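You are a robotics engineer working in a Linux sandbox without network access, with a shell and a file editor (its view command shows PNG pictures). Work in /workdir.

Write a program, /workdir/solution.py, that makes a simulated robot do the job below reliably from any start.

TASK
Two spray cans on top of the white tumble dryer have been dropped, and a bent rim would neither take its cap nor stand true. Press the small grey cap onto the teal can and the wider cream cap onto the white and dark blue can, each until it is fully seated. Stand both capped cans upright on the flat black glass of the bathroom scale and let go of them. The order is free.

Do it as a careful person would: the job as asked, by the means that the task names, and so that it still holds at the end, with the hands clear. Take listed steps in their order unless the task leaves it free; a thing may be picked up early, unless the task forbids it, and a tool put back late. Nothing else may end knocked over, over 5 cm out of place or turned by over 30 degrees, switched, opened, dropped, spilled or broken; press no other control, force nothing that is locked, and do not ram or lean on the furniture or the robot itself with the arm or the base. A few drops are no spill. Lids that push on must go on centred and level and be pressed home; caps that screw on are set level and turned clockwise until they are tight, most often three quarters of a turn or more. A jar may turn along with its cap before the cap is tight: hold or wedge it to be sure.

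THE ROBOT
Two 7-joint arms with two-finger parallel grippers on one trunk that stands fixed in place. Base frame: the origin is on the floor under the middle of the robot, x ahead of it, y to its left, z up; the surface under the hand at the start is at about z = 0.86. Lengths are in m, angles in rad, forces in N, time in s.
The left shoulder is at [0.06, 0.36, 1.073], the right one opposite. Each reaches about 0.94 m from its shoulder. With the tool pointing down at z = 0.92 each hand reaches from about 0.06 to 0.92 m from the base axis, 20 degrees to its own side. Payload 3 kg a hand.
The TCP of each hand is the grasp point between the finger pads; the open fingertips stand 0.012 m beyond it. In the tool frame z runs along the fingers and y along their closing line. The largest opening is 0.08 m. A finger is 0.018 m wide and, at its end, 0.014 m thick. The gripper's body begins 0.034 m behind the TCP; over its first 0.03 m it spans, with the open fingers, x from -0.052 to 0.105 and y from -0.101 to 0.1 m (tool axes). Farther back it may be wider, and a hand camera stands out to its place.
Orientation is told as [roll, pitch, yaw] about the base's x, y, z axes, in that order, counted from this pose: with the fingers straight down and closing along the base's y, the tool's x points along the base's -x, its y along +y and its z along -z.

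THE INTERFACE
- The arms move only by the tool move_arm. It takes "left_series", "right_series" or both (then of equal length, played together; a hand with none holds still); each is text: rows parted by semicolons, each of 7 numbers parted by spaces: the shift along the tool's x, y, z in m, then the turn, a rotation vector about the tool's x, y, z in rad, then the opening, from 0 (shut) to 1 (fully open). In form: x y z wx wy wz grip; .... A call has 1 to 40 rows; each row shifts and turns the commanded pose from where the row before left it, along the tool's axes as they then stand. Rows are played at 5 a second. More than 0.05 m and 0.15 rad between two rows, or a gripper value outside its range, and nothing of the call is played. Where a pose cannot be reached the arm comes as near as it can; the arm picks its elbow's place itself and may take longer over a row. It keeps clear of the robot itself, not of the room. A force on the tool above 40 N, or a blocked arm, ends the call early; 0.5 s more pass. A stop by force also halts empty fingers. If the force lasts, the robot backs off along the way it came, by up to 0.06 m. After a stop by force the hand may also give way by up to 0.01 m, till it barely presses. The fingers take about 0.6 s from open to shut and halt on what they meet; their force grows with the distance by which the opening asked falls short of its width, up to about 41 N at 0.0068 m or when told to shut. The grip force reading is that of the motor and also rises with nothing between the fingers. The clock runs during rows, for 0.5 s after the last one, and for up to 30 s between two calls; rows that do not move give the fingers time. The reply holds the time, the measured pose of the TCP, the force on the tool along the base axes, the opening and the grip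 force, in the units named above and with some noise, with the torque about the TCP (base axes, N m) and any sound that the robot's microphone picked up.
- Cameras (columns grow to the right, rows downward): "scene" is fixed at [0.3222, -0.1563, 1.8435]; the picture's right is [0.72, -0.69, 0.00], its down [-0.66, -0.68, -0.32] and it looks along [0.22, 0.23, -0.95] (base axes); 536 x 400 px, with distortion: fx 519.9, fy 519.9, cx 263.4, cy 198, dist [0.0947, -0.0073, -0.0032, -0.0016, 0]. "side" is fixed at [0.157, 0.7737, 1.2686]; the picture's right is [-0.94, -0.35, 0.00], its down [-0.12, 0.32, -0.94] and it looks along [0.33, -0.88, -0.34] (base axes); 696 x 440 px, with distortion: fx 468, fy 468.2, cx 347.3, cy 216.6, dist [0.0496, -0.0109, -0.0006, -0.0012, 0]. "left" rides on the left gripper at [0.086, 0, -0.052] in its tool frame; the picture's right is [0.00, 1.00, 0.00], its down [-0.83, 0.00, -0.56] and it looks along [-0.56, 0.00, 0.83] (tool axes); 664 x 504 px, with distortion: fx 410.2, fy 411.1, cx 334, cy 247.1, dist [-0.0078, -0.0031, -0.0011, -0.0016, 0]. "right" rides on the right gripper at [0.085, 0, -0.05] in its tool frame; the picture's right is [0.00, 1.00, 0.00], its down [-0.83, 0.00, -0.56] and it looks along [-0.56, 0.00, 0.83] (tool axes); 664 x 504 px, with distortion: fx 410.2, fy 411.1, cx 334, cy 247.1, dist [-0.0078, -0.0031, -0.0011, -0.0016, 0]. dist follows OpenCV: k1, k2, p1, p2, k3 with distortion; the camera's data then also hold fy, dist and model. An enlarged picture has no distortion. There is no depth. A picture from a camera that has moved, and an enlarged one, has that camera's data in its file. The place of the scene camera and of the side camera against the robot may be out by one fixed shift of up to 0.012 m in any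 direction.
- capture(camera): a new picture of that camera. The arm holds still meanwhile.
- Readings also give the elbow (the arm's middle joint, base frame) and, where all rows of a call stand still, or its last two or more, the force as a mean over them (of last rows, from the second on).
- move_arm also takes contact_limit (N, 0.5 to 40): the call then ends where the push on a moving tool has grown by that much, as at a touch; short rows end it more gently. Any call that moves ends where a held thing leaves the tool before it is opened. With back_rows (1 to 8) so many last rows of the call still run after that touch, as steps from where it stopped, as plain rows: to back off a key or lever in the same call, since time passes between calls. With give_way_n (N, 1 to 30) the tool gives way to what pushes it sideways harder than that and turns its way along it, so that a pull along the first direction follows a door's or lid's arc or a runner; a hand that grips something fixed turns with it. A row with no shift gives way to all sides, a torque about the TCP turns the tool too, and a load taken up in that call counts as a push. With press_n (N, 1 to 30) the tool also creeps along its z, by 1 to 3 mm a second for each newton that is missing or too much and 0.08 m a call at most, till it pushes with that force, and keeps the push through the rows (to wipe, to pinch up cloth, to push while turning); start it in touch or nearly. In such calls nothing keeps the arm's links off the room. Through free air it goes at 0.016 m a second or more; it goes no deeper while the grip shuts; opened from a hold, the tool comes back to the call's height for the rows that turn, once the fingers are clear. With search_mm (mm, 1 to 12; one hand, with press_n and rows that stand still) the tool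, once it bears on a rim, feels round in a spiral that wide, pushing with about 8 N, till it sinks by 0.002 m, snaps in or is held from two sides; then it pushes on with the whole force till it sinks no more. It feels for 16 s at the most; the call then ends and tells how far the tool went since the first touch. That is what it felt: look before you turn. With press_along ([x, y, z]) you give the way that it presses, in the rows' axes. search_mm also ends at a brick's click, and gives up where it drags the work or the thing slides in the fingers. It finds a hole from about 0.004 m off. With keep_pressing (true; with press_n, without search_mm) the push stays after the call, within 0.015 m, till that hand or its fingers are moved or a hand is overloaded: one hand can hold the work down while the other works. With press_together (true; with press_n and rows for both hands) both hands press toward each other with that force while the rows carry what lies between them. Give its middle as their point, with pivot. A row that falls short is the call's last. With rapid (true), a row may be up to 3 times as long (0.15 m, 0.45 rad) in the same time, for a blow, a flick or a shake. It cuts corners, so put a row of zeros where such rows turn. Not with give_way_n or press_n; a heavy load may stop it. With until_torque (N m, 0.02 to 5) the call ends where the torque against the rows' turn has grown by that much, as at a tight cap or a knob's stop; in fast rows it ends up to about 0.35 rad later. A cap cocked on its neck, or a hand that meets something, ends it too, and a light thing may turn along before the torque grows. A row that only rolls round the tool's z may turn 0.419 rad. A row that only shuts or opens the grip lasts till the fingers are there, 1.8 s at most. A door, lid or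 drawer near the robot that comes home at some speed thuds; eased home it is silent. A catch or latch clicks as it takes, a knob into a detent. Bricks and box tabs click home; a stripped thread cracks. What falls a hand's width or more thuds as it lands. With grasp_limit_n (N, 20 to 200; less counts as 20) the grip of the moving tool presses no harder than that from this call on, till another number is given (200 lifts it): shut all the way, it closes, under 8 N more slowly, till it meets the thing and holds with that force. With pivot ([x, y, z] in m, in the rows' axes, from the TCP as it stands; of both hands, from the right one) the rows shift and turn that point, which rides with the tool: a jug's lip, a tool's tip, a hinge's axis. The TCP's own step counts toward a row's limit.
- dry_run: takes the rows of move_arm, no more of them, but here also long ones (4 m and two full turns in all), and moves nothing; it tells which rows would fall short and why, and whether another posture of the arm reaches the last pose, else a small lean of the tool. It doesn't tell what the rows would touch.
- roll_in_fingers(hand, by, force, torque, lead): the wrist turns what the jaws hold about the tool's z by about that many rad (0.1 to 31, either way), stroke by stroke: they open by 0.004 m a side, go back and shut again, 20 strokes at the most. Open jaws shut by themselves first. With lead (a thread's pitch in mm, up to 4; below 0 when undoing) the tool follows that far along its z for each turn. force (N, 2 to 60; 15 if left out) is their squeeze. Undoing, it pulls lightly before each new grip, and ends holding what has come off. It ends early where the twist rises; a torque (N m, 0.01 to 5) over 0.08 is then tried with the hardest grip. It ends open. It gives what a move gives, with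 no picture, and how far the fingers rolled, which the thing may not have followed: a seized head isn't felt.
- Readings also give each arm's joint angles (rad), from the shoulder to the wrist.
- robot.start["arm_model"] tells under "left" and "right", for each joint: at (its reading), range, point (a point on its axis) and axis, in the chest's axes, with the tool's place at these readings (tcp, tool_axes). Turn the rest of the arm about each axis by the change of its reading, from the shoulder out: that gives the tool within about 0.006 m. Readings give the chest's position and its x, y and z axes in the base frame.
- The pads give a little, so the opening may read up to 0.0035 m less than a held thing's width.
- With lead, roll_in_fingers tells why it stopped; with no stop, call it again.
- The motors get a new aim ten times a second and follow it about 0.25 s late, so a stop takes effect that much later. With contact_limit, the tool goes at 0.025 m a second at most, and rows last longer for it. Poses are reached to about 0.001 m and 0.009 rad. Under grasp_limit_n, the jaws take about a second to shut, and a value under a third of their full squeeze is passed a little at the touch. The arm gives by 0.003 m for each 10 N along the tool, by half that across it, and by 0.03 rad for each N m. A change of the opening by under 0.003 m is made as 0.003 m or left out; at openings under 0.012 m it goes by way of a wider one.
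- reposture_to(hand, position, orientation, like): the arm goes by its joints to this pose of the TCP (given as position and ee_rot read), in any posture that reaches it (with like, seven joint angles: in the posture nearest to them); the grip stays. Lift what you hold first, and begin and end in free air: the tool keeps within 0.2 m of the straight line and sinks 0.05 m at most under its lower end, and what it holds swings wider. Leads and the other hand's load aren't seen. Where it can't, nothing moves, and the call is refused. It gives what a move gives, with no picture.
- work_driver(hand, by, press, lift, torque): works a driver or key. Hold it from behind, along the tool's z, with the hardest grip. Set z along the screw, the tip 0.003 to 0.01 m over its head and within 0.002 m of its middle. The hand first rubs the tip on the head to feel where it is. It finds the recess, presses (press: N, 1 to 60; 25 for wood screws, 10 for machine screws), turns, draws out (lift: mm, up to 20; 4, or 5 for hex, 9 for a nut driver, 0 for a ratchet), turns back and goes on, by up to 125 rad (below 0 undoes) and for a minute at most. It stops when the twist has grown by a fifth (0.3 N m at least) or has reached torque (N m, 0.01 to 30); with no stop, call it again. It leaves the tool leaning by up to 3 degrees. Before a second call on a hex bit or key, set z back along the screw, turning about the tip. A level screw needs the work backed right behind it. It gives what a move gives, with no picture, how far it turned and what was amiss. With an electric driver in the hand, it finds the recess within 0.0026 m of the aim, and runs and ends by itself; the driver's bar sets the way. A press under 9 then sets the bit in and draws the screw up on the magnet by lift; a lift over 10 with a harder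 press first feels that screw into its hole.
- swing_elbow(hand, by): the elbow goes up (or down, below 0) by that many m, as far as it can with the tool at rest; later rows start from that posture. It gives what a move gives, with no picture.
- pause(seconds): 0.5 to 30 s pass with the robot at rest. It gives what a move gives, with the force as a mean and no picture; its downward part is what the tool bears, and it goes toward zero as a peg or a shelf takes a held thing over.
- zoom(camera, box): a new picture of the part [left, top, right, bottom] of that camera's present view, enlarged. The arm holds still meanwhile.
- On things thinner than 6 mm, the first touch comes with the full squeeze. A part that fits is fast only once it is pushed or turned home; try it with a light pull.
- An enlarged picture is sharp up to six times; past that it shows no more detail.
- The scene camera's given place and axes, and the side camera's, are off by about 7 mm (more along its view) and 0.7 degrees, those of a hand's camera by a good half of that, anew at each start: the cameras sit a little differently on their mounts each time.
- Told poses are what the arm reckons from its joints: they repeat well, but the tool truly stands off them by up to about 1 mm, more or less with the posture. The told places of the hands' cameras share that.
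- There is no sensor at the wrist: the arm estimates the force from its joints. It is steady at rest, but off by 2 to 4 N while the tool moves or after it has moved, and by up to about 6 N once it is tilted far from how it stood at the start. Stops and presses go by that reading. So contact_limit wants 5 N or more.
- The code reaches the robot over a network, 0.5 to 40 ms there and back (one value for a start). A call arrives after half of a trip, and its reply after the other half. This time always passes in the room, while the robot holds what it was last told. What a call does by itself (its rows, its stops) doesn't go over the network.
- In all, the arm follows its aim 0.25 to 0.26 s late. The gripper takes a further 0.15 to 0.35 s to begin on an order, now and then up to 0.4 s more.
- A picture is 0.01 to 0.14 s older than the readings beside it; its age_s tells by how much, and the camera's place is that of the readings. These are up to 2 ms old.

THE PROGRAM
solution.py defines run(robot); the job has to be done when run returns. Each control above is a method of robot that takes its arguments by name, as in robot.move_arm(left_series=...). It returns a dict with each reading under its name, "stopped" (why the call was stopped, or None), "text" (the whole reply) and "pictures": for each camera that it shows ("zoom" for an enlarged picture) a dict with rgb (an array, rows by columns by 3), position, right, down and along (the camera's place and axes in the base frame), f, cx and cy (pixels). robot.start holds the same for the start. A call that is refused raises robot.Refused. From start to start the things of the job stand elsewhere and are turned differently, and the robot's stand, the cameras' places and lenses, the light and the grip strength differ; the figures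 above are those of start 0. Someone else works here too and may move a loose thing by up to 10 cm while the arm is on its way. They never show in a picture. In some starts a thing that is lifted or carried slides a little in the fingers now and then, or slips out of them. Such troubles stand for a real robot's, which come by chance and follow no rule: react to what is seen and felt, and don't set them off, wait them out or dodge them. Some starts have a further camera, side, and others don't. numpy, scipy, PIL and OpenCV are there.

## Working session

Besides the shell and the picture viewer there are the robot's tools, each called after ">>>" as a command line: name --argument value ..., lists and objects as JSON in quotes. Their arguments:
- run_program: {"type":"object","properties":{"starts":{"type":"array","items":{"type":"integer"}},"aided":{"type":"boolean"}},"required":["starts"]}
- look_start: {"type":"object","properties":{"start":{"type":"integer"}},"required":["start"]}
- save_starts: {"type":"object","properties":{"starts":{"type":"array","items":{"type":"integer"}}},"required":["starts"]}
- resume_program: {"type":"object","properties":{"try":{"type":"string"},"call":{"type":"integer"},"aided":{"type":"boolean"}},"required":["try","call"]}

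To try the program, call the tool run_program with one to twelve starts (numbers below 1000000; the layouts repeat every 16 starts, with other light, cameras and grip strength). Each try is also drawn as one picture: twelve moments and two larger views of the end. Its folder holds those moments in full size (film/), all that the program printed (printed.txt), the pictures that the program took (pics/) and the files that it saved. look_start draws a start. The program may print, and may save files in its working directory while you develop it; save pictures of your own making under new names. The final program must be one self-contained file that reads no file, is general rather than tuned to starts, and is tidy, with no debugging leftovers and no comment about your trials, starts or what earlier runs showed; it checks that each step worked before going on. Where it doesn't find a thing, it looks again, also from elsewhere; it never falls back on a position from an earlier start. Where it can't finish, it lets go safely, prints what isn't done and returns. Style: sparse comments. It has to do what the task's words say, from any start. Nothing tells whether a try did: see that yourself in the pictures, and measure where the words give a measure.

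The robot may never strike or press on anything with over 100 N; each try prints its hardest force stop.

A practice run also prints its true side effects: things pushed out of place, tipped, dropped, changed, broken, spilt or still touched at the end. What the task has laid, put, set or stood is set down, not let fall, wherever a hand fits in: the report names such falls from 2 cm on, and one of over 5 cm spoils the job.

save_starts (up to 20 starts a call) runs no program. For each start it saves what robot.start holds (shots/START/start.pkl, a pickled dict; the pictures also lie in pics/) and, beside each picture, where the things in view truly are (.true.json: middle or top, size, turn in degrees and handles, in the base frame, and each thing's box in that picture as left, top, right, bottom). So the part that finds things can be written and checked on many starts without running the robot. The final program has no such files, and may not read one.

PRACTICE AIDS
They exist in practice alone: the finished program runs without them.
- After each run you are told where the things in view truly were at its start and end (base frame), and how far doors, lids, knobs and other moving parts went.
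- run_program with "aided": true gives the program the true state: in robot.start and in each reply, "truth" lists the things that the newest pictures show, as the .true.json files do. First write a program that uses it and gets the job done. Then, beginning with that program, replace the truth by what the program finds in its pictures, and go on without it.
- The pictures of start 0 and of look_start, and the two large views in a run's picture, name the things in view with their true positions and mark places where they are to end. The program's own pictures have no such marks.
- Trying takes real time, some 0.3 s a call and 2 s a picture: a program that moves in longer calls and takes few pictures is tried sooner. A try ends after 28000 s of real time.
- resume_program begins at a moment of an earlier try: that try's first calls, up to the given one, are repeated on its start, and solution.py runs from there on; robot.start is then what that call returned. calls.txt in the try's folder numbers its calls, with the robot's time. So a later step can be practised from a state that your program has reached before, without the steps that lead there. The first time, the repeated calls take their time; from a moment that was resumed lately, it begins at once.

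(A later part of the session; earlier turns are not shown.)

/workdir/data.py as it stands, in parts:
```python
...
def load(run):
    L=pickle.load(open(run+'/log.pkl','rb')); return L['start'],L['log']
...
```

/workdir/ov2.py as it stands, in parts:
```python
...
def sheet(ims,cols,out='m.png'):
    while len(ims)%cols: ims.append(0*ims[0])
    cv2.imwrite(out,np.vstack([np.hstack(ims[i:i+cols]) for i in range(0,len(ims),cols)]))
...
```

```bash
cd /workdir && cat src/sight.py src/eyes_truth.py src/dev.py src/h_fall.py
```

```text
import cv2
from world import *


# Each thing's rims from the foot up: height, radius, and how plainly the rim shows (-1: never).
RIMS = {
    "teal can": [(0, 0.0267, 1), (0.025, 0.0267, 1), (0.1516, 0.0267, 0), (0.166, 0.0226, 1), (0.172, 0.0178, 1),
                 (0.172, 0.0162, -1), (0.1793, 0.0162, 1), (0.1793, 0.003, -1), (0.184, 0.003, -1),
                 (0.184, 0.0067, 0), (0.1972, 0.0067, 1)],
    "blue can": [(0, 0.0266, 1), (0.16, 0.0266, 1), (0.163, 0.0266, 0), (0.176, 0.0204, 0), (0.1795, 0.016, -1),
                 (0.183, 0.016, 1), (0.183, 0.0129, 1), (0.183, 0.008, -1), (0.193, 0.008, 0.5)],
    "grey cap": [(0, 0.0188, 1), (0.0406, 0.0188, 1)],
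    "cream cap": [(0, 0.0278, 1), (0.048, 0.0274, 0), (0.0503, 0.0268, 0.5)],
}


def blur(image, sigma):
    return cv2.GaussianBlur(image, (0, 0), sigma)


class View:
    """One picture, freed of its lens's distortion, with the edges and tints that it shows."""

    def __init__(self, picture):
        self.position = np.array(picture["position"], float)
        self.axes = np.array([picture["right"], picture["down"], picture["along"]], float).T
        self.focal = np.array([picture["f"], picture.get("fy", picture["f"])], float)
        self.centre = np.array([picture["cx"], picture["cy"]], float)
        self.rgb = picture["rgb"].astype(np.float32)
        self.size = self.rgb.shape[1::-1]
        if np.any(picture.get("dist", 0)):
            lens = np.r_[np.c_[np.diag(self.focal), self.centre], [[0, 0, 1]]]
            maps = cv2.initUndistortRectifyMap(lens, np.array(picture["dist"], float), None, lens, self.size, cv2.CV_32FC1)
            self.rgb = cv2.remap(self.rgb, *maps, cv2.INTER_CUBIC, borderMode=cv2.BORDER_REPLICATE).clip(0, 255)
        self.open = self.range = np.full(self.rgb.shape[:2], 9, np.float32)
        self.ridges = {0: self.find_ridges()}

    def find_ridges(self):
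        """Sharp edges as vectors of twice their angle, of much the same length whatever the contrast."""
        red, green, blue = cv2.split(self.rgb)
        colour = blur(cv2.merge([(red + green + blue) / 3, 1.2 * (red - green), 1.2 * (green - blue)]), 1.0)
        gx, gy = cv2.Sobel(colour, -1, 1, 0, scale=1 / 8), cv2.Sobel(colour, -1, 0, 1, scale=1 / 8)
        xx, yy, xy = (gx * gx).sum(2), (gy * gy).sum(2), (gx * gy).sum(2)
        size = np.sqrt(xx + yy)
        around = blur(size, 3)
        weight = np.maximum(size - around, 0) / (around + 0.5) / (xx + yy + 1e-6)
        return cv2.merge([weight * (yy - xx), -2 * weight * xy])

    def project(self, points):
        local = (points - self.position) @ self.axes
        return local[..., :2] / np.maximum(local[..., 2:], 1e-3) * self.focal + self.centre

    def sample(self, image, pixels):
        flat = pixels.astype(np.float32).reshape(-1, 2).clip(-9, 9999)
        padded = np.zeros((-(-len(flat) // 1000) * 1000, 2), np.float32)
        padded[:len(flat)] = flat
        values = cv2.remap(image, padded.reshape(-1, 1000, 2), None, cv2.INTER_LINEAR)
        return values.reshape(len(padded), -1)[:len(flat)].reshape(pixels.shape[:-1] + image.shape[2:])

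    def distance(self, points):
        return (points - self.position) @ self.axes[:, 2]

    def behind(self, solids):
        """The range of sight that the robot and these solids (each as its corners) leave."""
        sight = self.open.copy()
        for solid in sorted(solids, key=lambda solid: -self.distance(solid).mean()):
            solid = solid[self.distance(solid) > 0.01]
            if len(solid) > 2:
                hull = cv2.convexHull(self.project(solid).clip(-5000, 5000).astype(np.int32))
                cv2.fillConvexPoly(sight, hull, float(self.distance(solid).mean()))
        return np.minimum(sight, self.open)

    def sees(self, points, pixels):
        return self.sample(self.range, pixels) > np.maximum(self.distance(points), 0.01)

    def match(self, points, tangents, slack):
        """How well an edge runs through each point, give or take the slack, and whether it is in sight."""
        pixels = self.project(points)
        way = unit(self.project(points + 1e-4 * tangents) - pixels)
        width = slack * self.focal[0] / max(0.05, self.distance(points).mean())
        level = 0 if width < 0.8 else round(2 * np.log2(width)) + 1
        if level not in self.ridges:
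            sigma = 2 ** ((level - 1) / 2)
            self.ridges[level] = blur(self.ridges[0], sigma) * np.float32(np.hypot(1, sigma / 1.2))
        ridge = self.sample(self.ridges[level], pixels)
        fit = ridge[..., 0] * (way[..., 0] ** 2 - way[..., 1] ** 2) + ridge[..., 1] * 2 * way[..., 0] * way[..., 1]
        return np.tanh(fit), self.sees(points, pixels)


def lines(ends, count):
    """Points and tangents along line segments."""
    ends = np.array(ends, float)
    first, run = ends[..., :1, :], ends[..., 1:, :] - ends[..., :1, :]
    points = first + run * ((np.arange(count) + 0.5) / count)[:, None]
    shape = (*ends.shape[:-3], -1, 3)
    return points.reshape(shape), np.broadcast_to(unit(run), points.shape).reshape(shape)


def grid(*spans):
    """All combinations of offsets, each given as (reach, step)."""
    axes = [np.arange(-round(reach / step), round(reach / step) + 1) * step for reach, step in spans]
    return np.stack(np.meshgrid(*axes, indexing="ij"), -1).reshape(-1, len(spans))


def search(score, start, *stages):
    """Coarse to fine search; each stage is a list of (reach, step), the first step setting the slack."""
    best = np.array(start, float)
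    for spans in stages:
        trials = best + grid(*spans)
        scores = score(trials, 0.6 * spans[0][1])
        best = trials[np.argmax(scores)]
    return best, scores.max()


def agreement(views, points, tangents, slack, weights=1):
    """The mean match of an outline over the views; what is out of sight counts a little against it."""
    matches = [view.match(points, tangents, slack) for view in views]
    total = sum((fit * seen * weights).sum(-1) for fit, seen in matches)
    count = sum((seen * weights).sum(-1) for fit, seen in matches)
    return total / (0.8 * count + 0.2 * count.max() + 1e-6)


# The edges of one open finger that its hand's camera sees, in the tool frame.
FINGER_EDGES = np.array([
    [(0.009, 0.053, 0.01), (0.009, 0.039, 0.01)], [(0.009, 0.0492, 0.009), (0.009, 0.0492, -0.004)],
    [(0.009, 0.0541, 0.009), (0.009, 0.0541, -0.004)], [(0.009, 0.0482, -0.005), (-0.009, 0.0482, -0.005)],
    [(-0.009, 0.048, -0.0049), (-0.009, 0.041, -0.0049)], [(-0.009, 0.0401, -0.004), (-0.009, 0.0401, 0.001)]])


def find_mount(picture, position, axes):
    """How a hand's camera truly sits on the tool, from a picture of the open fingers; and how sure that is."""
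    view = View(picture)
    place, look = view.position, view.axes = (view.position - position) @ axes, axes.T @ view.axes
    points, tangents = lines(np.r_[FINGER_EDGES, FINGER_EDGES * (1, -1, 1)], 8)

    def score(trials, slack):
        rays = points - place - trials[:, None, :3] @ look.T
        return agreement([view], place + rays - np.cross(trials[:, None, 3:] * look[:, 2], rays), tangents, slack)

    best, quality = search(score, np.zeros(4), [(0.0108, 0.0012)] * 2 + [(0.02, 0.002), (0, 1)],
                           [(0.002, 0.0005)] * 3 + [(0.016, 0.008)], [(0.0006, 0.00015)] * 3 + [(0.006, 0.002)])
    return (place + look @ best[:3], turn(best[3] * look[:, 2]) @ look), quality


def outline(shape, foot, axis, eye, count=24):
    """The rims and side lines of a round thing as an eye sees them: points, tangents and weights."""
    height, radius, rim = np.array(shape).T
    foot, axis = np.broadcast_arrays(foot, axis)
    level = ((eye - foot) * axis).sum(-1, keepdims=True)
    toward = eye - foot - level * axis
    away = np.linalg.norm(toward, axis=-1, keepdims=True) + 1e-9
    frame = np.stack([toward / away, np.cross(axis, toward / away), axis], -2)
    rise, fall = np.diff(np.r_[0, height, height[-1]]), -np.diff(np.r_[0, radius, 0])
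    # Band k, the one below rim k, faces the eye where the cosine of the way round exceeds its limit.
    limit = (np.r_[radius, 0] * rise - fall * (level - np.r_[height, height[-1]])) / (away * rise + 1e-9)
    k, angle = [a.ravel() for a in np.meshgrid(np.flatnonzero(rim >= 0), (np.arange(count) + 0.5) * 2 * np.pi / count)]
    cos, sin = np.cos(angle), np.sin(angle)
    points = [np.c_[radius[k] * cos, radius[k] * sin, height[k]] + 0 * level[..., None]]
    tangents = [np.c_[-sin, cos, 0 * cos] + 0 * level[..., None]]
    below, above = cos > limit[..., k], cos > limit[..., k + 1]
    weights = [radius[k] * 2 * np.pi / count * np.where(below & above, rim[k], below | above)]
    steps = max(2, count // 4)
    k, share, side = [a.ravel() for a in np.meshgrid(np.flatnonzero(rise > 0.003), (np.arange(steps) + 0.5) / steps, (-1, 1))]
    cos = limit[..., k].clip(-1, 1)
    sin, out = side * np.sqrt(1 - cos ** 2), radius[k] + share * fall[k]
    points.append(np.stack([out * cos, out * sin, height[k] - share * rise[k] + 0 * cos], -1))
    tangents.append(unit(np.stack([-fall[k] * cos, -fall[k] * sin, rise[k] + 0 * cos], -1)))
    ray = unit(np.concatenate([away, 0 * away, level], -1)[..., None, :] - points[-1])
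    weights.append(np.minimum(rise[k], 0.06) / steps * (sin != 0) * np.linalg.norm(np.cross(ray, tangents[-1]), axis=-1))
    points, tangents, weights = np.concatenate(points, -2), np.concatenate(tangents, -2), np.concatenate(weights, -1)
    ray = np.concatenate([away, 0 * away, level], -1)[..., None, :] - points
    nearest = -(points * ray)[..., :2].sum(-1, keepdims=True) / (ray[..., :2] ** 2).sum(-1, keepdims=True)
    bands = np.flatnonzero(rise > 0)
    low, high = [(height[k] - points[..., 2:]) / (ray[..., 2:] + 1e-9) for k in (bands - 1, bands)]
    share = np.clip(nearest, np.minimum(low, high), np.maximum(low, high))
    passing = np.hypot(points[..., :1] + share * ray[..., :1], points[..., 1:2] + share * ray[..., 1:2])
    hidden = ((share > 1e-4) & (passing < np.minimum(radius[bands - 1], radius[bands]) - 0.0003)).any(-1)
    return foot[..., None, :] + points @ frame, tangents @ frame, weights * ~hidden


def rings(place, radius, low, high):
    across = unit(np.cross(place.axis, (0.6, 0.1, 0.8)))
    angle = np.arange(20)[:, None] * np.pi / 10
    ring = radius * (np.cos(angle) * across + np.sin(angle) * np.cross(place.axis, across))
    return np.r_[place.at(low) + ring, place.at(high) + ring]


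def solids_of(world, name, place):
    solids = []
    for radius, length in world.solids(name):
        marks = np.linspace(0, length, int(length / 0.07) + 2)
        solids += [rings(place, radius + 0.001, low, high) for low, high in zip(marks, marks[1:])]
    return solids


def finger_solids(position, axes, gap):
    tip = [(x, y, z) for x in (-0.011, 0.011) for y, z in ((-0.003, 0.012), (0.016, 0.012), (-0.003, -0.007), (0.017, -0.007))]
    root = [(x, y, z) for x in (-0.012, 0.012) for y, z in ((0.006, -0.004), (0.018, -0.004), (0.012, -0.036), (0.034, -0.036))]
    return [position + ((np.array(part) + (0, gap / 2, 0)) * (1, side, 1)) @ axes.T for part in (tip, root) for side in (-1, 1)]
NAMES={'air freshener bottle':'teal can','air freshener can':'blue can','air freshener cap':'grey cap','lid':'cream cap'}
class Eyes:
    def __init__(s,robot,body,arms,world):
        s.r,s.body,s.world=robot,body,world
        tr={t['name']:t for t in robot.start['truth']}
        if 'ironing press lid' in tr: d=np.array(tr['ironing press lid']['centre'][:2])-(0.672,-0.6)
        else: d=np.array(tr['air freshener cap']['centre'][:2])-(0.42,-0.12)
        world.dryer=Slab([0.59+d[0],0.11+d[1],0.85],0); s.first=True
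    def shoot(s,cams):
        for c in cams:
            if c in s.r.start['pictures']: s.r.capture(camera=c)
    def update(s):
        tr=s.r.truth; w=s.world; moved=False
        sc=tr['bathroom scale pan']; yaw=np.radians(sc['yaw']-90); new=Slab(np.array(sc['top'])+0.018*heading(yaw),yaw)
        if w.scale is not None and np.linalg.norm(new.top-w.scale.top)>0.01: moved=True; print('scale moved',new.top-w.scale.top)
        w.scale=new
        if s.first and 'lid' not in tr: w.places['cream cap']=Place([new.top[0]+0.1,new.top[1]-0.23,0.85])
        for k,n in NAMES.items():
            if k in tr and (s.first or n in w.places):
                t=tr[k]; p=Place([*t['centre'][:2],w.floor(np.array(t['centre']))])
                if n in w.places and np.linalg.norm(p.foot-w.places[n].foot)>0.01: moved=True; print(n,'moved',(p.foot-w.places[n].foot).round(3),'at',s.body.reading['time_s'])
                w.places[n]=p
        s.first=False
        return moved
    def survey(s):
        s.r.tag='survey'; s.shoot(['scene','right','left','side']); s.update()
    def changed(s,hand,name=None):
        s.r.tag='close '+name if name else 'high'; s.shoot([hand,'scene']); return s.update()
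    def held(s,hand,hold):
        t=s.r.truth[{v:k for k,v in NAMES.items()}[hold.name]]
        p,R=s.body.measured(hand); e=np.array(t['centre'])-held_place(hold,p,R).at(height_of(hold.name)/2)
        s.r.tag='held'
        if np.abs(e).max()>0.0015 or t['tilt']>1: print('held off',hold.name,e.round(4),t['tilt']); hold=hold._replace(foot=hold.foot+e@R)
        return hold
import pickle as _pk, cv2 as _cv, traceback as _tb, time as _time
class _Spy:
    def __init__(s,robot):
        s.r=robot; s.start=robot.start; s.Refused=robot.Refused; s.last=robot.start; s.log=[]; s.tag=''; s.truth={}; s.f=open('trace.txt','w'); s.n=0; s.job=None
        s.merge(robot.start)
    def merge(s,rep):
        for t in rep.get('truth') or []: s.truth[t['name']]=t
    def __getattr__(s,name):
        fn=getattr(s.r,name)
        def call(**kw):
            rep=fn(**kw); s.n+=1; s.merge(rep)
            if 'left_position' in rep:
                s.last=rep; h='left' if 'left_series' in kw or kw.get('hand')=='left' else 'right'
                extra=[x[:90] for x in rep['text'].split('\n') if not x.startswith(('left_','right_','chest','time_s','stops so')) and 'joints allow' not in x]
                where='/'.join(f.name for f in _tb.extract_stack()[-6:-1] if f.name not in('play','glide','work','run','_run'))
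                print(s.n,where,h[0],rep['time_s'],rep[h+'_position'],np.round(rep[h+'_ee_rot'],2).tolist(),'F',rep[h+'_force'],'g',rep[h+'_finger_gap'],rep[h+'_grasp_force'],'q',np.round(rep[h+'_joint angles'],1).tolist(),extra or '',file=s.f,flush=True)
            for c,p in rep.get('pictures',{}).items():
                j=s.job; p=dict(p); p['png']=_cv.imencode('.png',p.pop('rgb'))[1]
                s.log.append(dict(n=s.n,cam=kw.get('camera'),kind=c,tag=s.tag,pic=p,reading={k:v for k,v in s.last.items() if k.startswith(('left_','right_','time'))},truth={k:dict(v) for k,v in s.truth.items()},now=[t['name'] for t in rep.get('truth') or []],
                    hand=j.hand,hold=tuple(j.hold) if j.hold else None,capped=set(j.world.capped),places={k:(v.foot,v.axis) for k,v in j.world.places.items()},
                    dryer=j.world.dryer and (j.world.dryer.top,j.world.dryer.yaw),scale=j.world.scale and (j.world.scale.top,j.world.scale.yaw)))
            return rep
        return call
def run(robot):
    spy=_Spy(robot); t=_time.process_time()
    try:
        job=spy.job=Job(spy)
        nxt=job.planner.next_step
        def told(*a):
            st=nxt(*a)
            print('STEP',st and (st.name,st.hand,round(np.degrees(st.grip)),st.pick.round(3).tolist(),st.put.round(3).tolist(),round(st.cost,1)),file=spy.f,flush=True)
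            return st
        job.planner.next_step=told
        if '_harness' in globals(): _harness(job,spy)
        job.work()
    finally:
        start={k:v for k,v in robot.start.items() if k!='pictures'}
        _pk.dump(dict(start=start,log=spy.log),open('log.pkl','wb'))
        print('cpu %.0f s'%(_time.process_time()-t),file=spy.f,flush=True)
def _harness(job,spy):
    rng=np.random.default_rng(int(abs(spy.start['pictures']['scene']['position'][0])*1e4))
    INV={v:k for k,v in NAMES.items()}
    def sync(n,axis):
        t=spy.truth[INV[n]]; w=job.world
        if t['tilt']<20: axis=UP
        elif t['tilt']>160: axis=-UP
        elif axis is None or abs(axis[2])>.5: axis=None
        print(n,t['centre'],t['yaw'],t['tilt'],None if axis is None else np.round(axis,2),file=spy.f)
        w.places[n]=Place(np.array(t['centre'])-(UP if axis is None else axis)*height_of(n)/2,UP if axis is None else axis)
        return axis is not None
    def looks(n,known):
        w=job.world; c=w.places[n].at(height_of(n)/2); spy.tag=('fallen ' if known else 'dropped ')+n
        if c[2]<.8: return
        for k in range(2):
            for _ in range(10):
                hand=job.hand; yaw=np.arctan2(*(c-job.planner.arms[hand].shoulder)[1::-1])+rng.uniform(-1.2,1.2); lean=rng.choice([-.5,-.25,0,.2])
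                pose=viewpoint(np.r_[c+UP*[.2,.07][k],yaw,lean],c,-0.1,0.15)
                try: job.travel([pose]); break
                except Trouble: pass
            else: continue
            spy.capture(camera=hand); sync(n,w.places[n].axis if known else None)
        job.park(); spy.tag='survey '+spy.tag; job.eyes.shoot(['scene','right','left','side'])
    def do(steps):
        for st in steps[:25]:
            if job.hand not in (None,st.hand): job.park()
            job.hand=st.hand; j=job.body.joints(st.hand)
            there=job.planner.travel(job.world,st.hand,j,job.body.pose[st.hand],st.pick,opening=opening_for(st.name),skip=(st.name,))
            if there and job.planner.carry(job.world,st.hand,there[1],hold_of(job.world,st.name,st.grip),st.pick,hover_for(job.world,st)):
                print('STEP',st.name,st.hand,round(np.degrees(st.grip)),st.pick.round(2),st.put.round(2),file=spy.f); job.take(st); return st
    def spots(n):
        w=job.world; out=[]
        for _ in range(200):
            f=w.dryer.point(rng.uniform(-.2,.12),rng.uniform(-.22,.22)); f[2]=w.floor(f)
            if abs(w.off_scale(f))>.05 and job.planner.free(w,n,Place(f))>.06: out.append(f)
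        return out[:5]
    def work():
        job.begin(); w=job.world; job.eyes.changed=lambda *a:False
        for n in CAN_OF:
            try:
                mode=rng.choice(['lie','lie','drop'])
                if mode=='drop':
                    st=do(job.planner.transfers(w,n,[(Place(f+.17*UP),0) for f in spots(n)]))
                    if not st: continue
                    job.bring(st,[st.put]); job.body.fingers(job.hand,.08); job.hold=None; spy.pause(seconds=2); spy.tag='x'
                    spy.capture(camera=job.hand); spy.capture(camera='scene'); looks(n,sync(n,None)); continue
                for turn_over in (False,True):
                    if turn_over: goals=[(Place(f+height_of(n)*UP,-UP),0) for f in spots(n)]
                    else: goals=[(Place(f+radius_of(n)*UP-heading(a)*height_of(n)/2,heading(a)),0) for f in spots(n) for a in rng.uniform(0,6.28,2)]
                    st=do(job.planner.transfers(w,n,goals))
                    if not st: print('no way',n,turn_over); break
                    job.shift(st); spy.tag='x'; spy.pause(seconds=1); spy.capture(camera=job.hand); looks(n,sync(n,w.places[n].axis))
                    if rng.random()<.4: break
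            except Trouble as t:
                print('trouble',n,t); job.body.fingers(job.hand,.08); job.hold=None; job.body.move(job.hand,[shifted(job.body.pose[job.hand],.08*UP)]); job.park(); return
        job.park()
    job.work=work
```

```bash
cd /workdir && for f in data.py ov.py ov2.py col0.py ev1.py mont.py; do echo "## $f"; cat $f; done; for s in 120 121 122 123; do echo "== $s"; ls runs/012_start$s; cat runs/012_start$s/printed.txt | head -40; done
```

```text
## data.py
import sys,pickle,glob,cv2,numpy as np
sys.path.insert(0,'/workdir/src')
from plan import *
NAMES={'air freshener bottle':'teal can','air freshener can':'blue can','air freshener cap':'grey cap','lid':'cream cap'}
def load(run):
    L=pickle.load(open(run+'/log.pkl','rb')); return L['start'],L['log']
def pic(e):
    p=dict(e['pic']); p['rgb']=cv2.imdecode(p.pop('png'),1); return p
def tool(rd,h):
    return np.array(rd[h+'_position']),Rot.from_euler('xyz',rd[h+'_ee_rot']).as_matrix()@DOWN_TOOL
def cam(p): return np.array(p['position']),np.array([p['right'],p['down'],p['along']]).T
def world_of(e):
    w=World(); w.dryer=Slab(*e['dryer']); w.scale=Slab(*e['scale']); w.capped=set(e['capped']); w.places={k:Place(*v) for k,v in e['places'].items()}; return w
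RUNS=sorted(glob.glob('/workdir/runs/007_*')+glob.glob('/workdir/runs/008_*'))
## ov.py
from data import *
from sight import *
def mounts(st,log):
    M={}
    for h in HANDS:
        e=[e for e in log if e['cam']==h][0]; M[h]=find_mount(pic(e),*tool(e['reading'],h))[0]
    return M
def mview(M,e):
    v=View(pic(e)); h=e['cam']
    if h in HANDS:
        p,R=v.tool=tool(e['reading'],h); v.position,v.axes=p+R@M[h][0],R@M[h][1]
        v.open=v.range=v.behind(finger_solids(p,R,e['reading'][h+'_finger_gap']))
    return v
def draw(v,pts,w,im=None,col=(0,0,255),k=1):
    if im is None: im=cv2.resize(v.rgb[...,::-1].astype(np.uint8),None,fx=k,fy=k,interpolation=cv2.INTER_CUBIC)
    for (x,y),a in zip((v.project(pts)+.5)*k-.5,np.broadcast_to(w,len(pts))):
        if a>0 and abs(x)+abs(y)<1e4: cv2.circle(im,(int(round(x*16)),int(round(y*16))),16,col,-1,cv2.LINE_AA,4)
    return im
PROF={'teal can':[(0,.027,1),(.024,.027,1),(.15,.027,0),(.165,.0228,1),(.172,.0185,1),(.172,.0165,0),(.18,.0165,1),(.18,.007,0),(.199,.007,1)],
'blue can':[(0,.0285,1),(.157,.0285,1),(.161,.0285,0),(.182,.0165,0),(.184,.0165,1),(.184,.008,0),(.195,.008,1)],
'grey cap':[(0,.019,1),(.041,.019,1)],'cream cap':[(0,.0285,1),(.05,.0285,0),(.052,.0265,1)]}
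def prep(M,e,skip=None):
    h=e['cam']; v=mview(M,e); w=world_of(e); p,R=v.tool
    sol=[s for n,pl in w.places.items() if n!=skip for s in solids_of(w,n,pl)]
    if e['hold'] and e['hand']==h and e['hold'][0]!=skip: sol+=solids_of(w,e['hold'][0],held_place(Hold(*e['hold']),p,R))
    v.range=v.behind(sol); return v,w
## ov2.py
from ov import *
PROF={'teal can':[(0,.0267,1),(.0247,.0267,1),(.151,.0267,0),(.166,.0226,1),(.172,.0179,1),(.172,.0162,0),(.1792,.0162,1),(.1792,.003,0),(.183,.003,0),(.183,.0069,0),(.1972,.0069,1)],
'blue can':[(0,.0272,1),(.16,.0272,1),(.164,.0272,0),(.1756,.0204,0),(.181,.016,0),(.1825,.016,1),(.1825,.013,1),(.1825,.008,0),(.1927,.008,1)],
'grey cap':[(0,.0188,1),(.0408,.0188,1)],'cream cap':[(0,.0278,1),(.0497,.0278,0),(.0518,.0267,1)]}
def crop(v,pts,w,size=420):
    px=v.project(pts[w>0]); c=(px.min(0)+px.max(0))/2; k=size/(np.ptp(px,axis=0).max()*1.25)
    M=np.array([[k,0,size/2-k*c[0]],[0,k,size/2-k*c[1]]]); im=cv2.warpAffine(v.rgb[...,::-1].astype(np.uint8),M,(size,size),flags=cv2.INTER_CUBIC)
    for x,y in px@M[:,:2].T+M[:,2]: cv2.circle(im,(int(round(x*16)),int(round(y*16))),14,(0,0,255),-1,cv2.LINE_AA,4)
    return im
def sheet(ims,cols,out='m.png'):
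    while len(ims)%cols: ims.append(0*ims[0])
    cv2.imwrite(out,np.vstack([np.hstack(ims[i:i+cols]) for i in range(0,len(ims),cols)]))
if __name__=='__main__':
  ims=[]
  for n in ('cream cap','blue can'):
    for r in RUNS[::4]:
        st,log=load(r); M=mounts(st,log)
        e=[e for e in log if e['cam'] in HANDS and e['tag']=='close '+n and n in e['places'] and n not in e['capped']][0]
        v,w=prep(M,e,n); f=e['places'][n][0]; pts,t,w=outline(PROF[n],f,UP,v.position,36)
        if n in CAP_OF: w=w*(pts[:,2]>f[2]+.13)
        b,s=search(lambda g,sl:agreement([v],pts+np.c_[g,0*g[:,0]][:,None],t,sl,w),[0,0],[(.003,.0006)]*2,[(.0006,.00015)]*2)
        pts=pts+np.r_[b,0]; ims.append(crop(v,pts,w*v.sees(pts,v.project(pts)))); print(n,b.round(4),round(s,2))
  sheet(ims,4)
## col0.py
from ov2 import *
def resid(v,w):
    im=blur(v.rgb,1.0)+10; lum=np.log(im.mean(2)); ab=np.dstack([np.log(im[...,0]/im[...,1]),np.log(im[...,1]/im[...,2])])
    g=grid((.27,.01),(.28,.01),(0,1))@w.dryer.axes.T+w.dryer.top; g=g[w.off_scale(g)>.02]; px=v.project(g); k=v.sees(g,px); px=px[k]
    L=v.sample(lum,px); C=v.sample(ab,px); ref=np.percentile(L,70); A=np.c_[np.ones(len(L)),L-ref]; wt=(L>ref-1.0)*1.; co=np.array([np.median(C,0),[0,0]])
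    for it in range(6):
        W=wt/(1+(np.linalg.norm(C-A@co,axis=1)/.02)**2); co=np.linalg.solve((A.T*W)@A+np.diag([1e-6,.002*W.sum()]),(A.T*W)@C)
    return lum-ref,ab-co[0]-np.clip(lum-ref,-1,.3)[...,None]*co[1],co,ref
if __name__=='__main__':
  ims=[]
  for r in [RUNS[i] for i in map(int,sys.argv[1:])]:
    st,log=load(r); M=mounts(st,log); w=world_of(log[5])
    for e in log[:3]:
        v=mview(M,e); L,C,co,ref=resid(v,w); print(r[-3:],e['cam'],co.round(3).tolist(),int(np.exp(ref)))
        px=v.project(np.array([w.dryer.point(x,y)+z*UP for x in(-.3,.3) for y in(-.3,.3) for z in(0,.1)])); lo=px.min(0).clip(0).astype(int); hi=px.max(0).astype(int)
        lab=np.dstack([np.full_like(L,150),128+C[...,0]*600-C[...,1]*100,128+C[...,1]*500+C[...,0]*200]).clip(0,255).astype(np.uint8)
        for im in (v.rgb[...,::-1].astype(np.uint8),cv2.cvtColor(lab,cv2.COLOR_Lab2BGR)): ims.append(cv2.resize(im[lo[1]:hi[1],lo[0]:hi[0]],(330,290)))
  sheet(ims,6)
## ev1.py
from ov2 import *
np.set_printoptions(precision=1,suppress=True,linewidth=200)
INV={v:k for k,v in NAMES.items()}
for r in RUNS:
    st,log=load(r); M=mounts(st,log); o=[]
    for h in HANDS:
        T=[]
        for e in log:
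            if e['cam']==h and e['reading'][h+'_finger_gap']>.0795:
                m=Mount(pic(e),*tool(e['reading'],h)); m.told=M[h].told; m.learn(pic(e)); T.append((m.true[0]-m.told[0])@m.told[1])
        o.append('%s d%s sd%s'%(h[0],np.mean(T,0)*1000,np.std(T,0)*1000))
    for e in log:
        for n in CAP_OF:
            if e['cam'] in HANDS and e['tag']=='close '+n and e['hold']:
                v,w=prep(M,e,n); f=e['places'][n][0]; pts,t,w=outline(RIMS[n],f,UP,v.position,36); w=w*(pts[:,2]>f[2]+.13)
                b,s=search(lambda g,sl:agreement([v],pts+g[:,None],t,sl,w),[0,0,0],[(.004,.0006)]*2+[(0,1)],[(.0006,.00015)]*2+[(0,1)])
                b3,s3=search(lambda g,sl:agreement([v],pts+g[:,None],t,sl,w),b,[(.003,.0005)]*3,[(.0004,.0001)]*3)
                o.append('| %s %s %s %.2f %s %.2f'%(n[0],e['cam'][0],b[:2]*1000,s,b3*1000,s3))
    print(r[-3:],*o,flush=True)
## mont.py
import sys,cv2,numpy as np
def mont(files,out,cols,w=500):
    ims=[]
    for f in files:
        im=cv2.imread(f)
        if im is None: im=np.zeros((300,400,3),np.uint8)
        h=int(w*0.76)
        s=min(w/im.shape[1],h/im.shape[0])
        im=cv2.resize(im,None,fx=s,fy=s,interpolation=cv2.INTER_AREA)
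        c=np.zeros((h,w,3),np.uint8); c[:im.shape[0],:im.shape[1]]=im[:h,:w]
        cv2.putText(c,f[-34:],(3,14),0,0.45,(0,255,255),1)
        ims.append(c)
    while len(ims)%cols: ims.append(np.zeros_like(ims[0]))
    cv2.imwrite(out,np.vstack([np.hstack(ims[i:i+cols]) for i in range(0,len(ims),cols)]))
if __name__=='__main__':
    mont(sys.argv[4:],sys.argv[1],int(sys.argv[2]),int(sys.argv[3]))
== 120
calls.txt
film
film.png
log.pkl
pics
printed.txt
solution.py
trace.txt
== 121
calls.txt
film
film.png
log.pkl
pics
printed.txt
solution.py
trace.txt
== 122
calls.txt
film
film.png
log.pkl
pics
printed.txt
solution.py
trace.txt
no way grey cap True
== 123
calls.txt
film
film.png
log.pkl
pics
printed.txt
solution.py
trace.txt
trouble grey cap stopped in row 12 (right hand): the held thing left the tool; the commanded pose is now the measured one
```

```bash
cd /workdir && for s in 120 121 122 123; do echo "== $s"; grep -v '^[0-9]' runs/012_start$s/trace.txt | cut -c1-150; done; tail -12 runs/012_start123/trace.txt | cut -c1-330
```

```text
== 120
STEP grey cap right -45 [ 0.47 -0.12  0.87  2.11 -0.79] [0.69 0.22 0.89 1.65 0.79]
grey cap [0.698, 0.23, 0.893] 5.0 90 [ 0.08 -1.    0.  ]
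STEP grey cap left -140 [ 0.7   0.23  0.89  1.65 -0.88] [ 0.7   0.24  0.9  -2.81  0.7 ]
grey cap [0.703, 0.236, 0.894] 82.0 180 [-0. -0. -1.]
grey cap [0.703, 0.236, 0.894] 82.0 180 [-0. -0. -1.]
grey cap [0.703, 0.236, 0.894] 82.0 180 [-0. -0. -1.]
STEP cream cap left 0 [ 0.73  0.05  0.88 -0.45  0.  ] [ 0.6   0.2   1.08 -0.31  0.  ]
cream cap [0.6, 0.199, 0.9] 98.0 0 [0. 0. 1.]
cream cap [0.6, 0.199, 0.9] 98.0 0 [0. 0. 1.]
cream cap [0.6, 0.199, 0.9] 98.0 0 [0. 0. 1.]
cpu 15 s
== 121
STEP grey cap left 15 [ 0.42 -0.12  0.87 -0.95  0.26] [ 0.48  0.14  1.07 -0.76  0.26]
grey cap [0.477, 0.145, 0.894] 102.0 0 [0. 0. 1.]
grey cap [0.477, 0.145, 0.894] 102.0 0 [0. 0. 1.]
grey cap [0.477, 0.145, 0.894] 102.0 0 [0. 0. 1.]
STEP cream cap right -25 [ 0.64  0.01  0.88  0.59 -0.44] [ 0.4  -0.11  1.05  0.66 -0.44]
cream cap [0.404, -0.106, 0.876] 94.0 0 [0. 0. 1.]
cream cap [0.404, -0.106, 0.876] 94.0 0 [0. 0. 1.]
cream cap [0.404, -0.106, 0.876] 94.0 0 [0. 0. 1.]
cpu 11 s
== 122
STEP grey cap left 35 [ 0.42 -0.07  0.87 -0.89  0.61] [ 0.57  0.06  0.87 -1.7  -0.96]
grey cap [0.572, 0.071, 0.869] -6.0 90 [-0.14 -0.99  0.  ]
grey cap [0.572, 0.071, 0.869] -6.0 90 [-0.14 -0.99  0.  ]
grey cap [0.572, 0.071, 0.869] -6.0 90 [-0.14 -0.99  0.  ]
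STEP cream cap left 0 [ 0.68  0.1   0.88 -0.41  0.  ] [ 0.59  0.24  1.08 -0.24  0.  ]
cream cap [0.591, 0.243, 0.9] 100.0 0 [0. 0. 1.]
cream cap [0.591, 0.243, 0.9] 100.0 0 [0. 0. 1.]
cream cap [0.591, 0.243, 0.9] 100.0 0 [0. 0. 1.]
cpu 5 s
== 123
STEP grey cap right -55 [ 0.47 -0.07  0.87  2.2  -0.96] [0.51 0.31 0.87 1.66 0.61]
cpu 2 s
STEP grey cap right -55 [ 0.47 -0.07  0.87  2.2  -0.96] [0.51 0.31 0.87 1.66 0.61]
7 take/travel/move r 14.6 [0.4696, -0.0697, 1.0853] [-0.0, 0.96, 2.19] F [-0.7, -0.6, -0.6] g 0.08 0.1 q [0.9, 0.0, 0.0, 2.1, -0.9, 1.5, -0.9] 
8 take/travel/move r 16.6 [0.4522, -0.0467, 0.9346] [-0.0, 0.96, 2.19] F [-0.3, -0.9, 1.0] g 0.08 0.1 q [1.0, 0.3, -0.0, 2.2, -0.9, 1.3, -0.7] 
9 do/take/move r 18.4 [0.47, -0.0704, 0.9104] [-0.0, 0.96, 2.19] F [-1.2, -0.7, 0.6] g 0.0621 0.1 q [0.9, 0.3, -0.0, 2.2, -1.0, 1.2, -0.6] 
10 do/take/feel r 20.9 [0.4702, -0.0701, 0.875] [-0.0, 0.96, 2.19] F [-2.5, -1.1, 0.0] g 0.0621 0.1 q [0.9, 0.4, -0.0, 2.2, -1.0, 1.2, -0.6] 
11 do/take/fingers r 22.6 [0.4702, -0.0701, 0.875] [0.01, 0.96, 2.2] F [-2.9, -0.9, 0.6] g 0.0342 27.8 q [0.9, 0.4, -0.0, 2.2, -1.0, 1.2, -0.6] 
12 shift/move r 24.3 [0.4701, -0.0702, 0.8934] [0.01, 0.96, 2.2] F [-2.0, -1.0, -1.0] g 0.0341 28.3 q [0.9, 0.3, -0.0, 2.2, -1.0, 1.2, -0.6] 
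13 shift/bring/move r 27.4 [0.4768, -0.009, 1.0655] [0.0, 0.7, 2.11] F [-1.2, -1.7, 0.1] g 0.0 14.9 q [0.9, 0.1, 0.0, 2.0, -0.7, 1.4, -1.0] ['heard: thud', 'stopped in row 12 (right hand): the held thing left the tool; the commanded pose is now th']
14 _run_code/<module>/fingers r 29.2 [0.4769, -0.0094, 1.0658] [-0.0, 0.7, 2.11] F [-1.2, -1.6, 0.0] g 0.0795 0.1 q [0.9, 0.1, 0.0, 2.0, -0.7, 1.4, -1.0] 
15 move r 30.7 [0.4764, -0.0093, 1.146] [-0.0, 0.7, 2.11] F [-1.5, 0.3, -1.5] g 0.0795 0.1 q [0.9, 0.1, 0.0, 1.8, -0.6, 1.5, -1.1] 
16 park/travel/move r 36.2 [0.3295, -0.3996, 1.3006] [0.0, -0.35, 0.85] F [1.2, 0.3, 0.7] g 0.0795 0.2 q [0.4, -1.1, -0.4, 2.3, -0.1, 1.6, -0.7] 
cpu 2 s
```

View /workdir/start0/pics/000_scene.png

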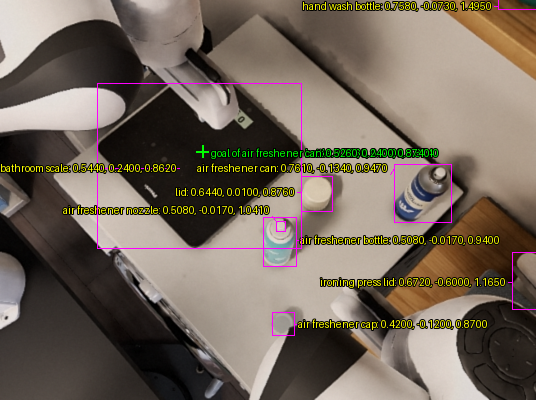

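```bash
cd /workdir && cat > v1.py <<'E'
from ov2 import *
ims=[]
for s in (120,121,122):
    st,log=load(f'runs/012_start{s}')
    for e in log:
        if e['tag'].startswith(('fallen','dropped')) or e['tag'].startswith('survey fallen'):
            im=cv2.resize(pic(e)['rgb'][...,::-1],(440,334)); cv2.putText(im,f"{s} {e['n']} {e['cam']} {e['tag']}",(3,14),0,.45,(0,255,255),1); ims.append(im)
print(len(ims)); sheet(ims[:24],4)
E
OMP_NUM_THREADS=1 python3 v1.py
```

```text
40
```

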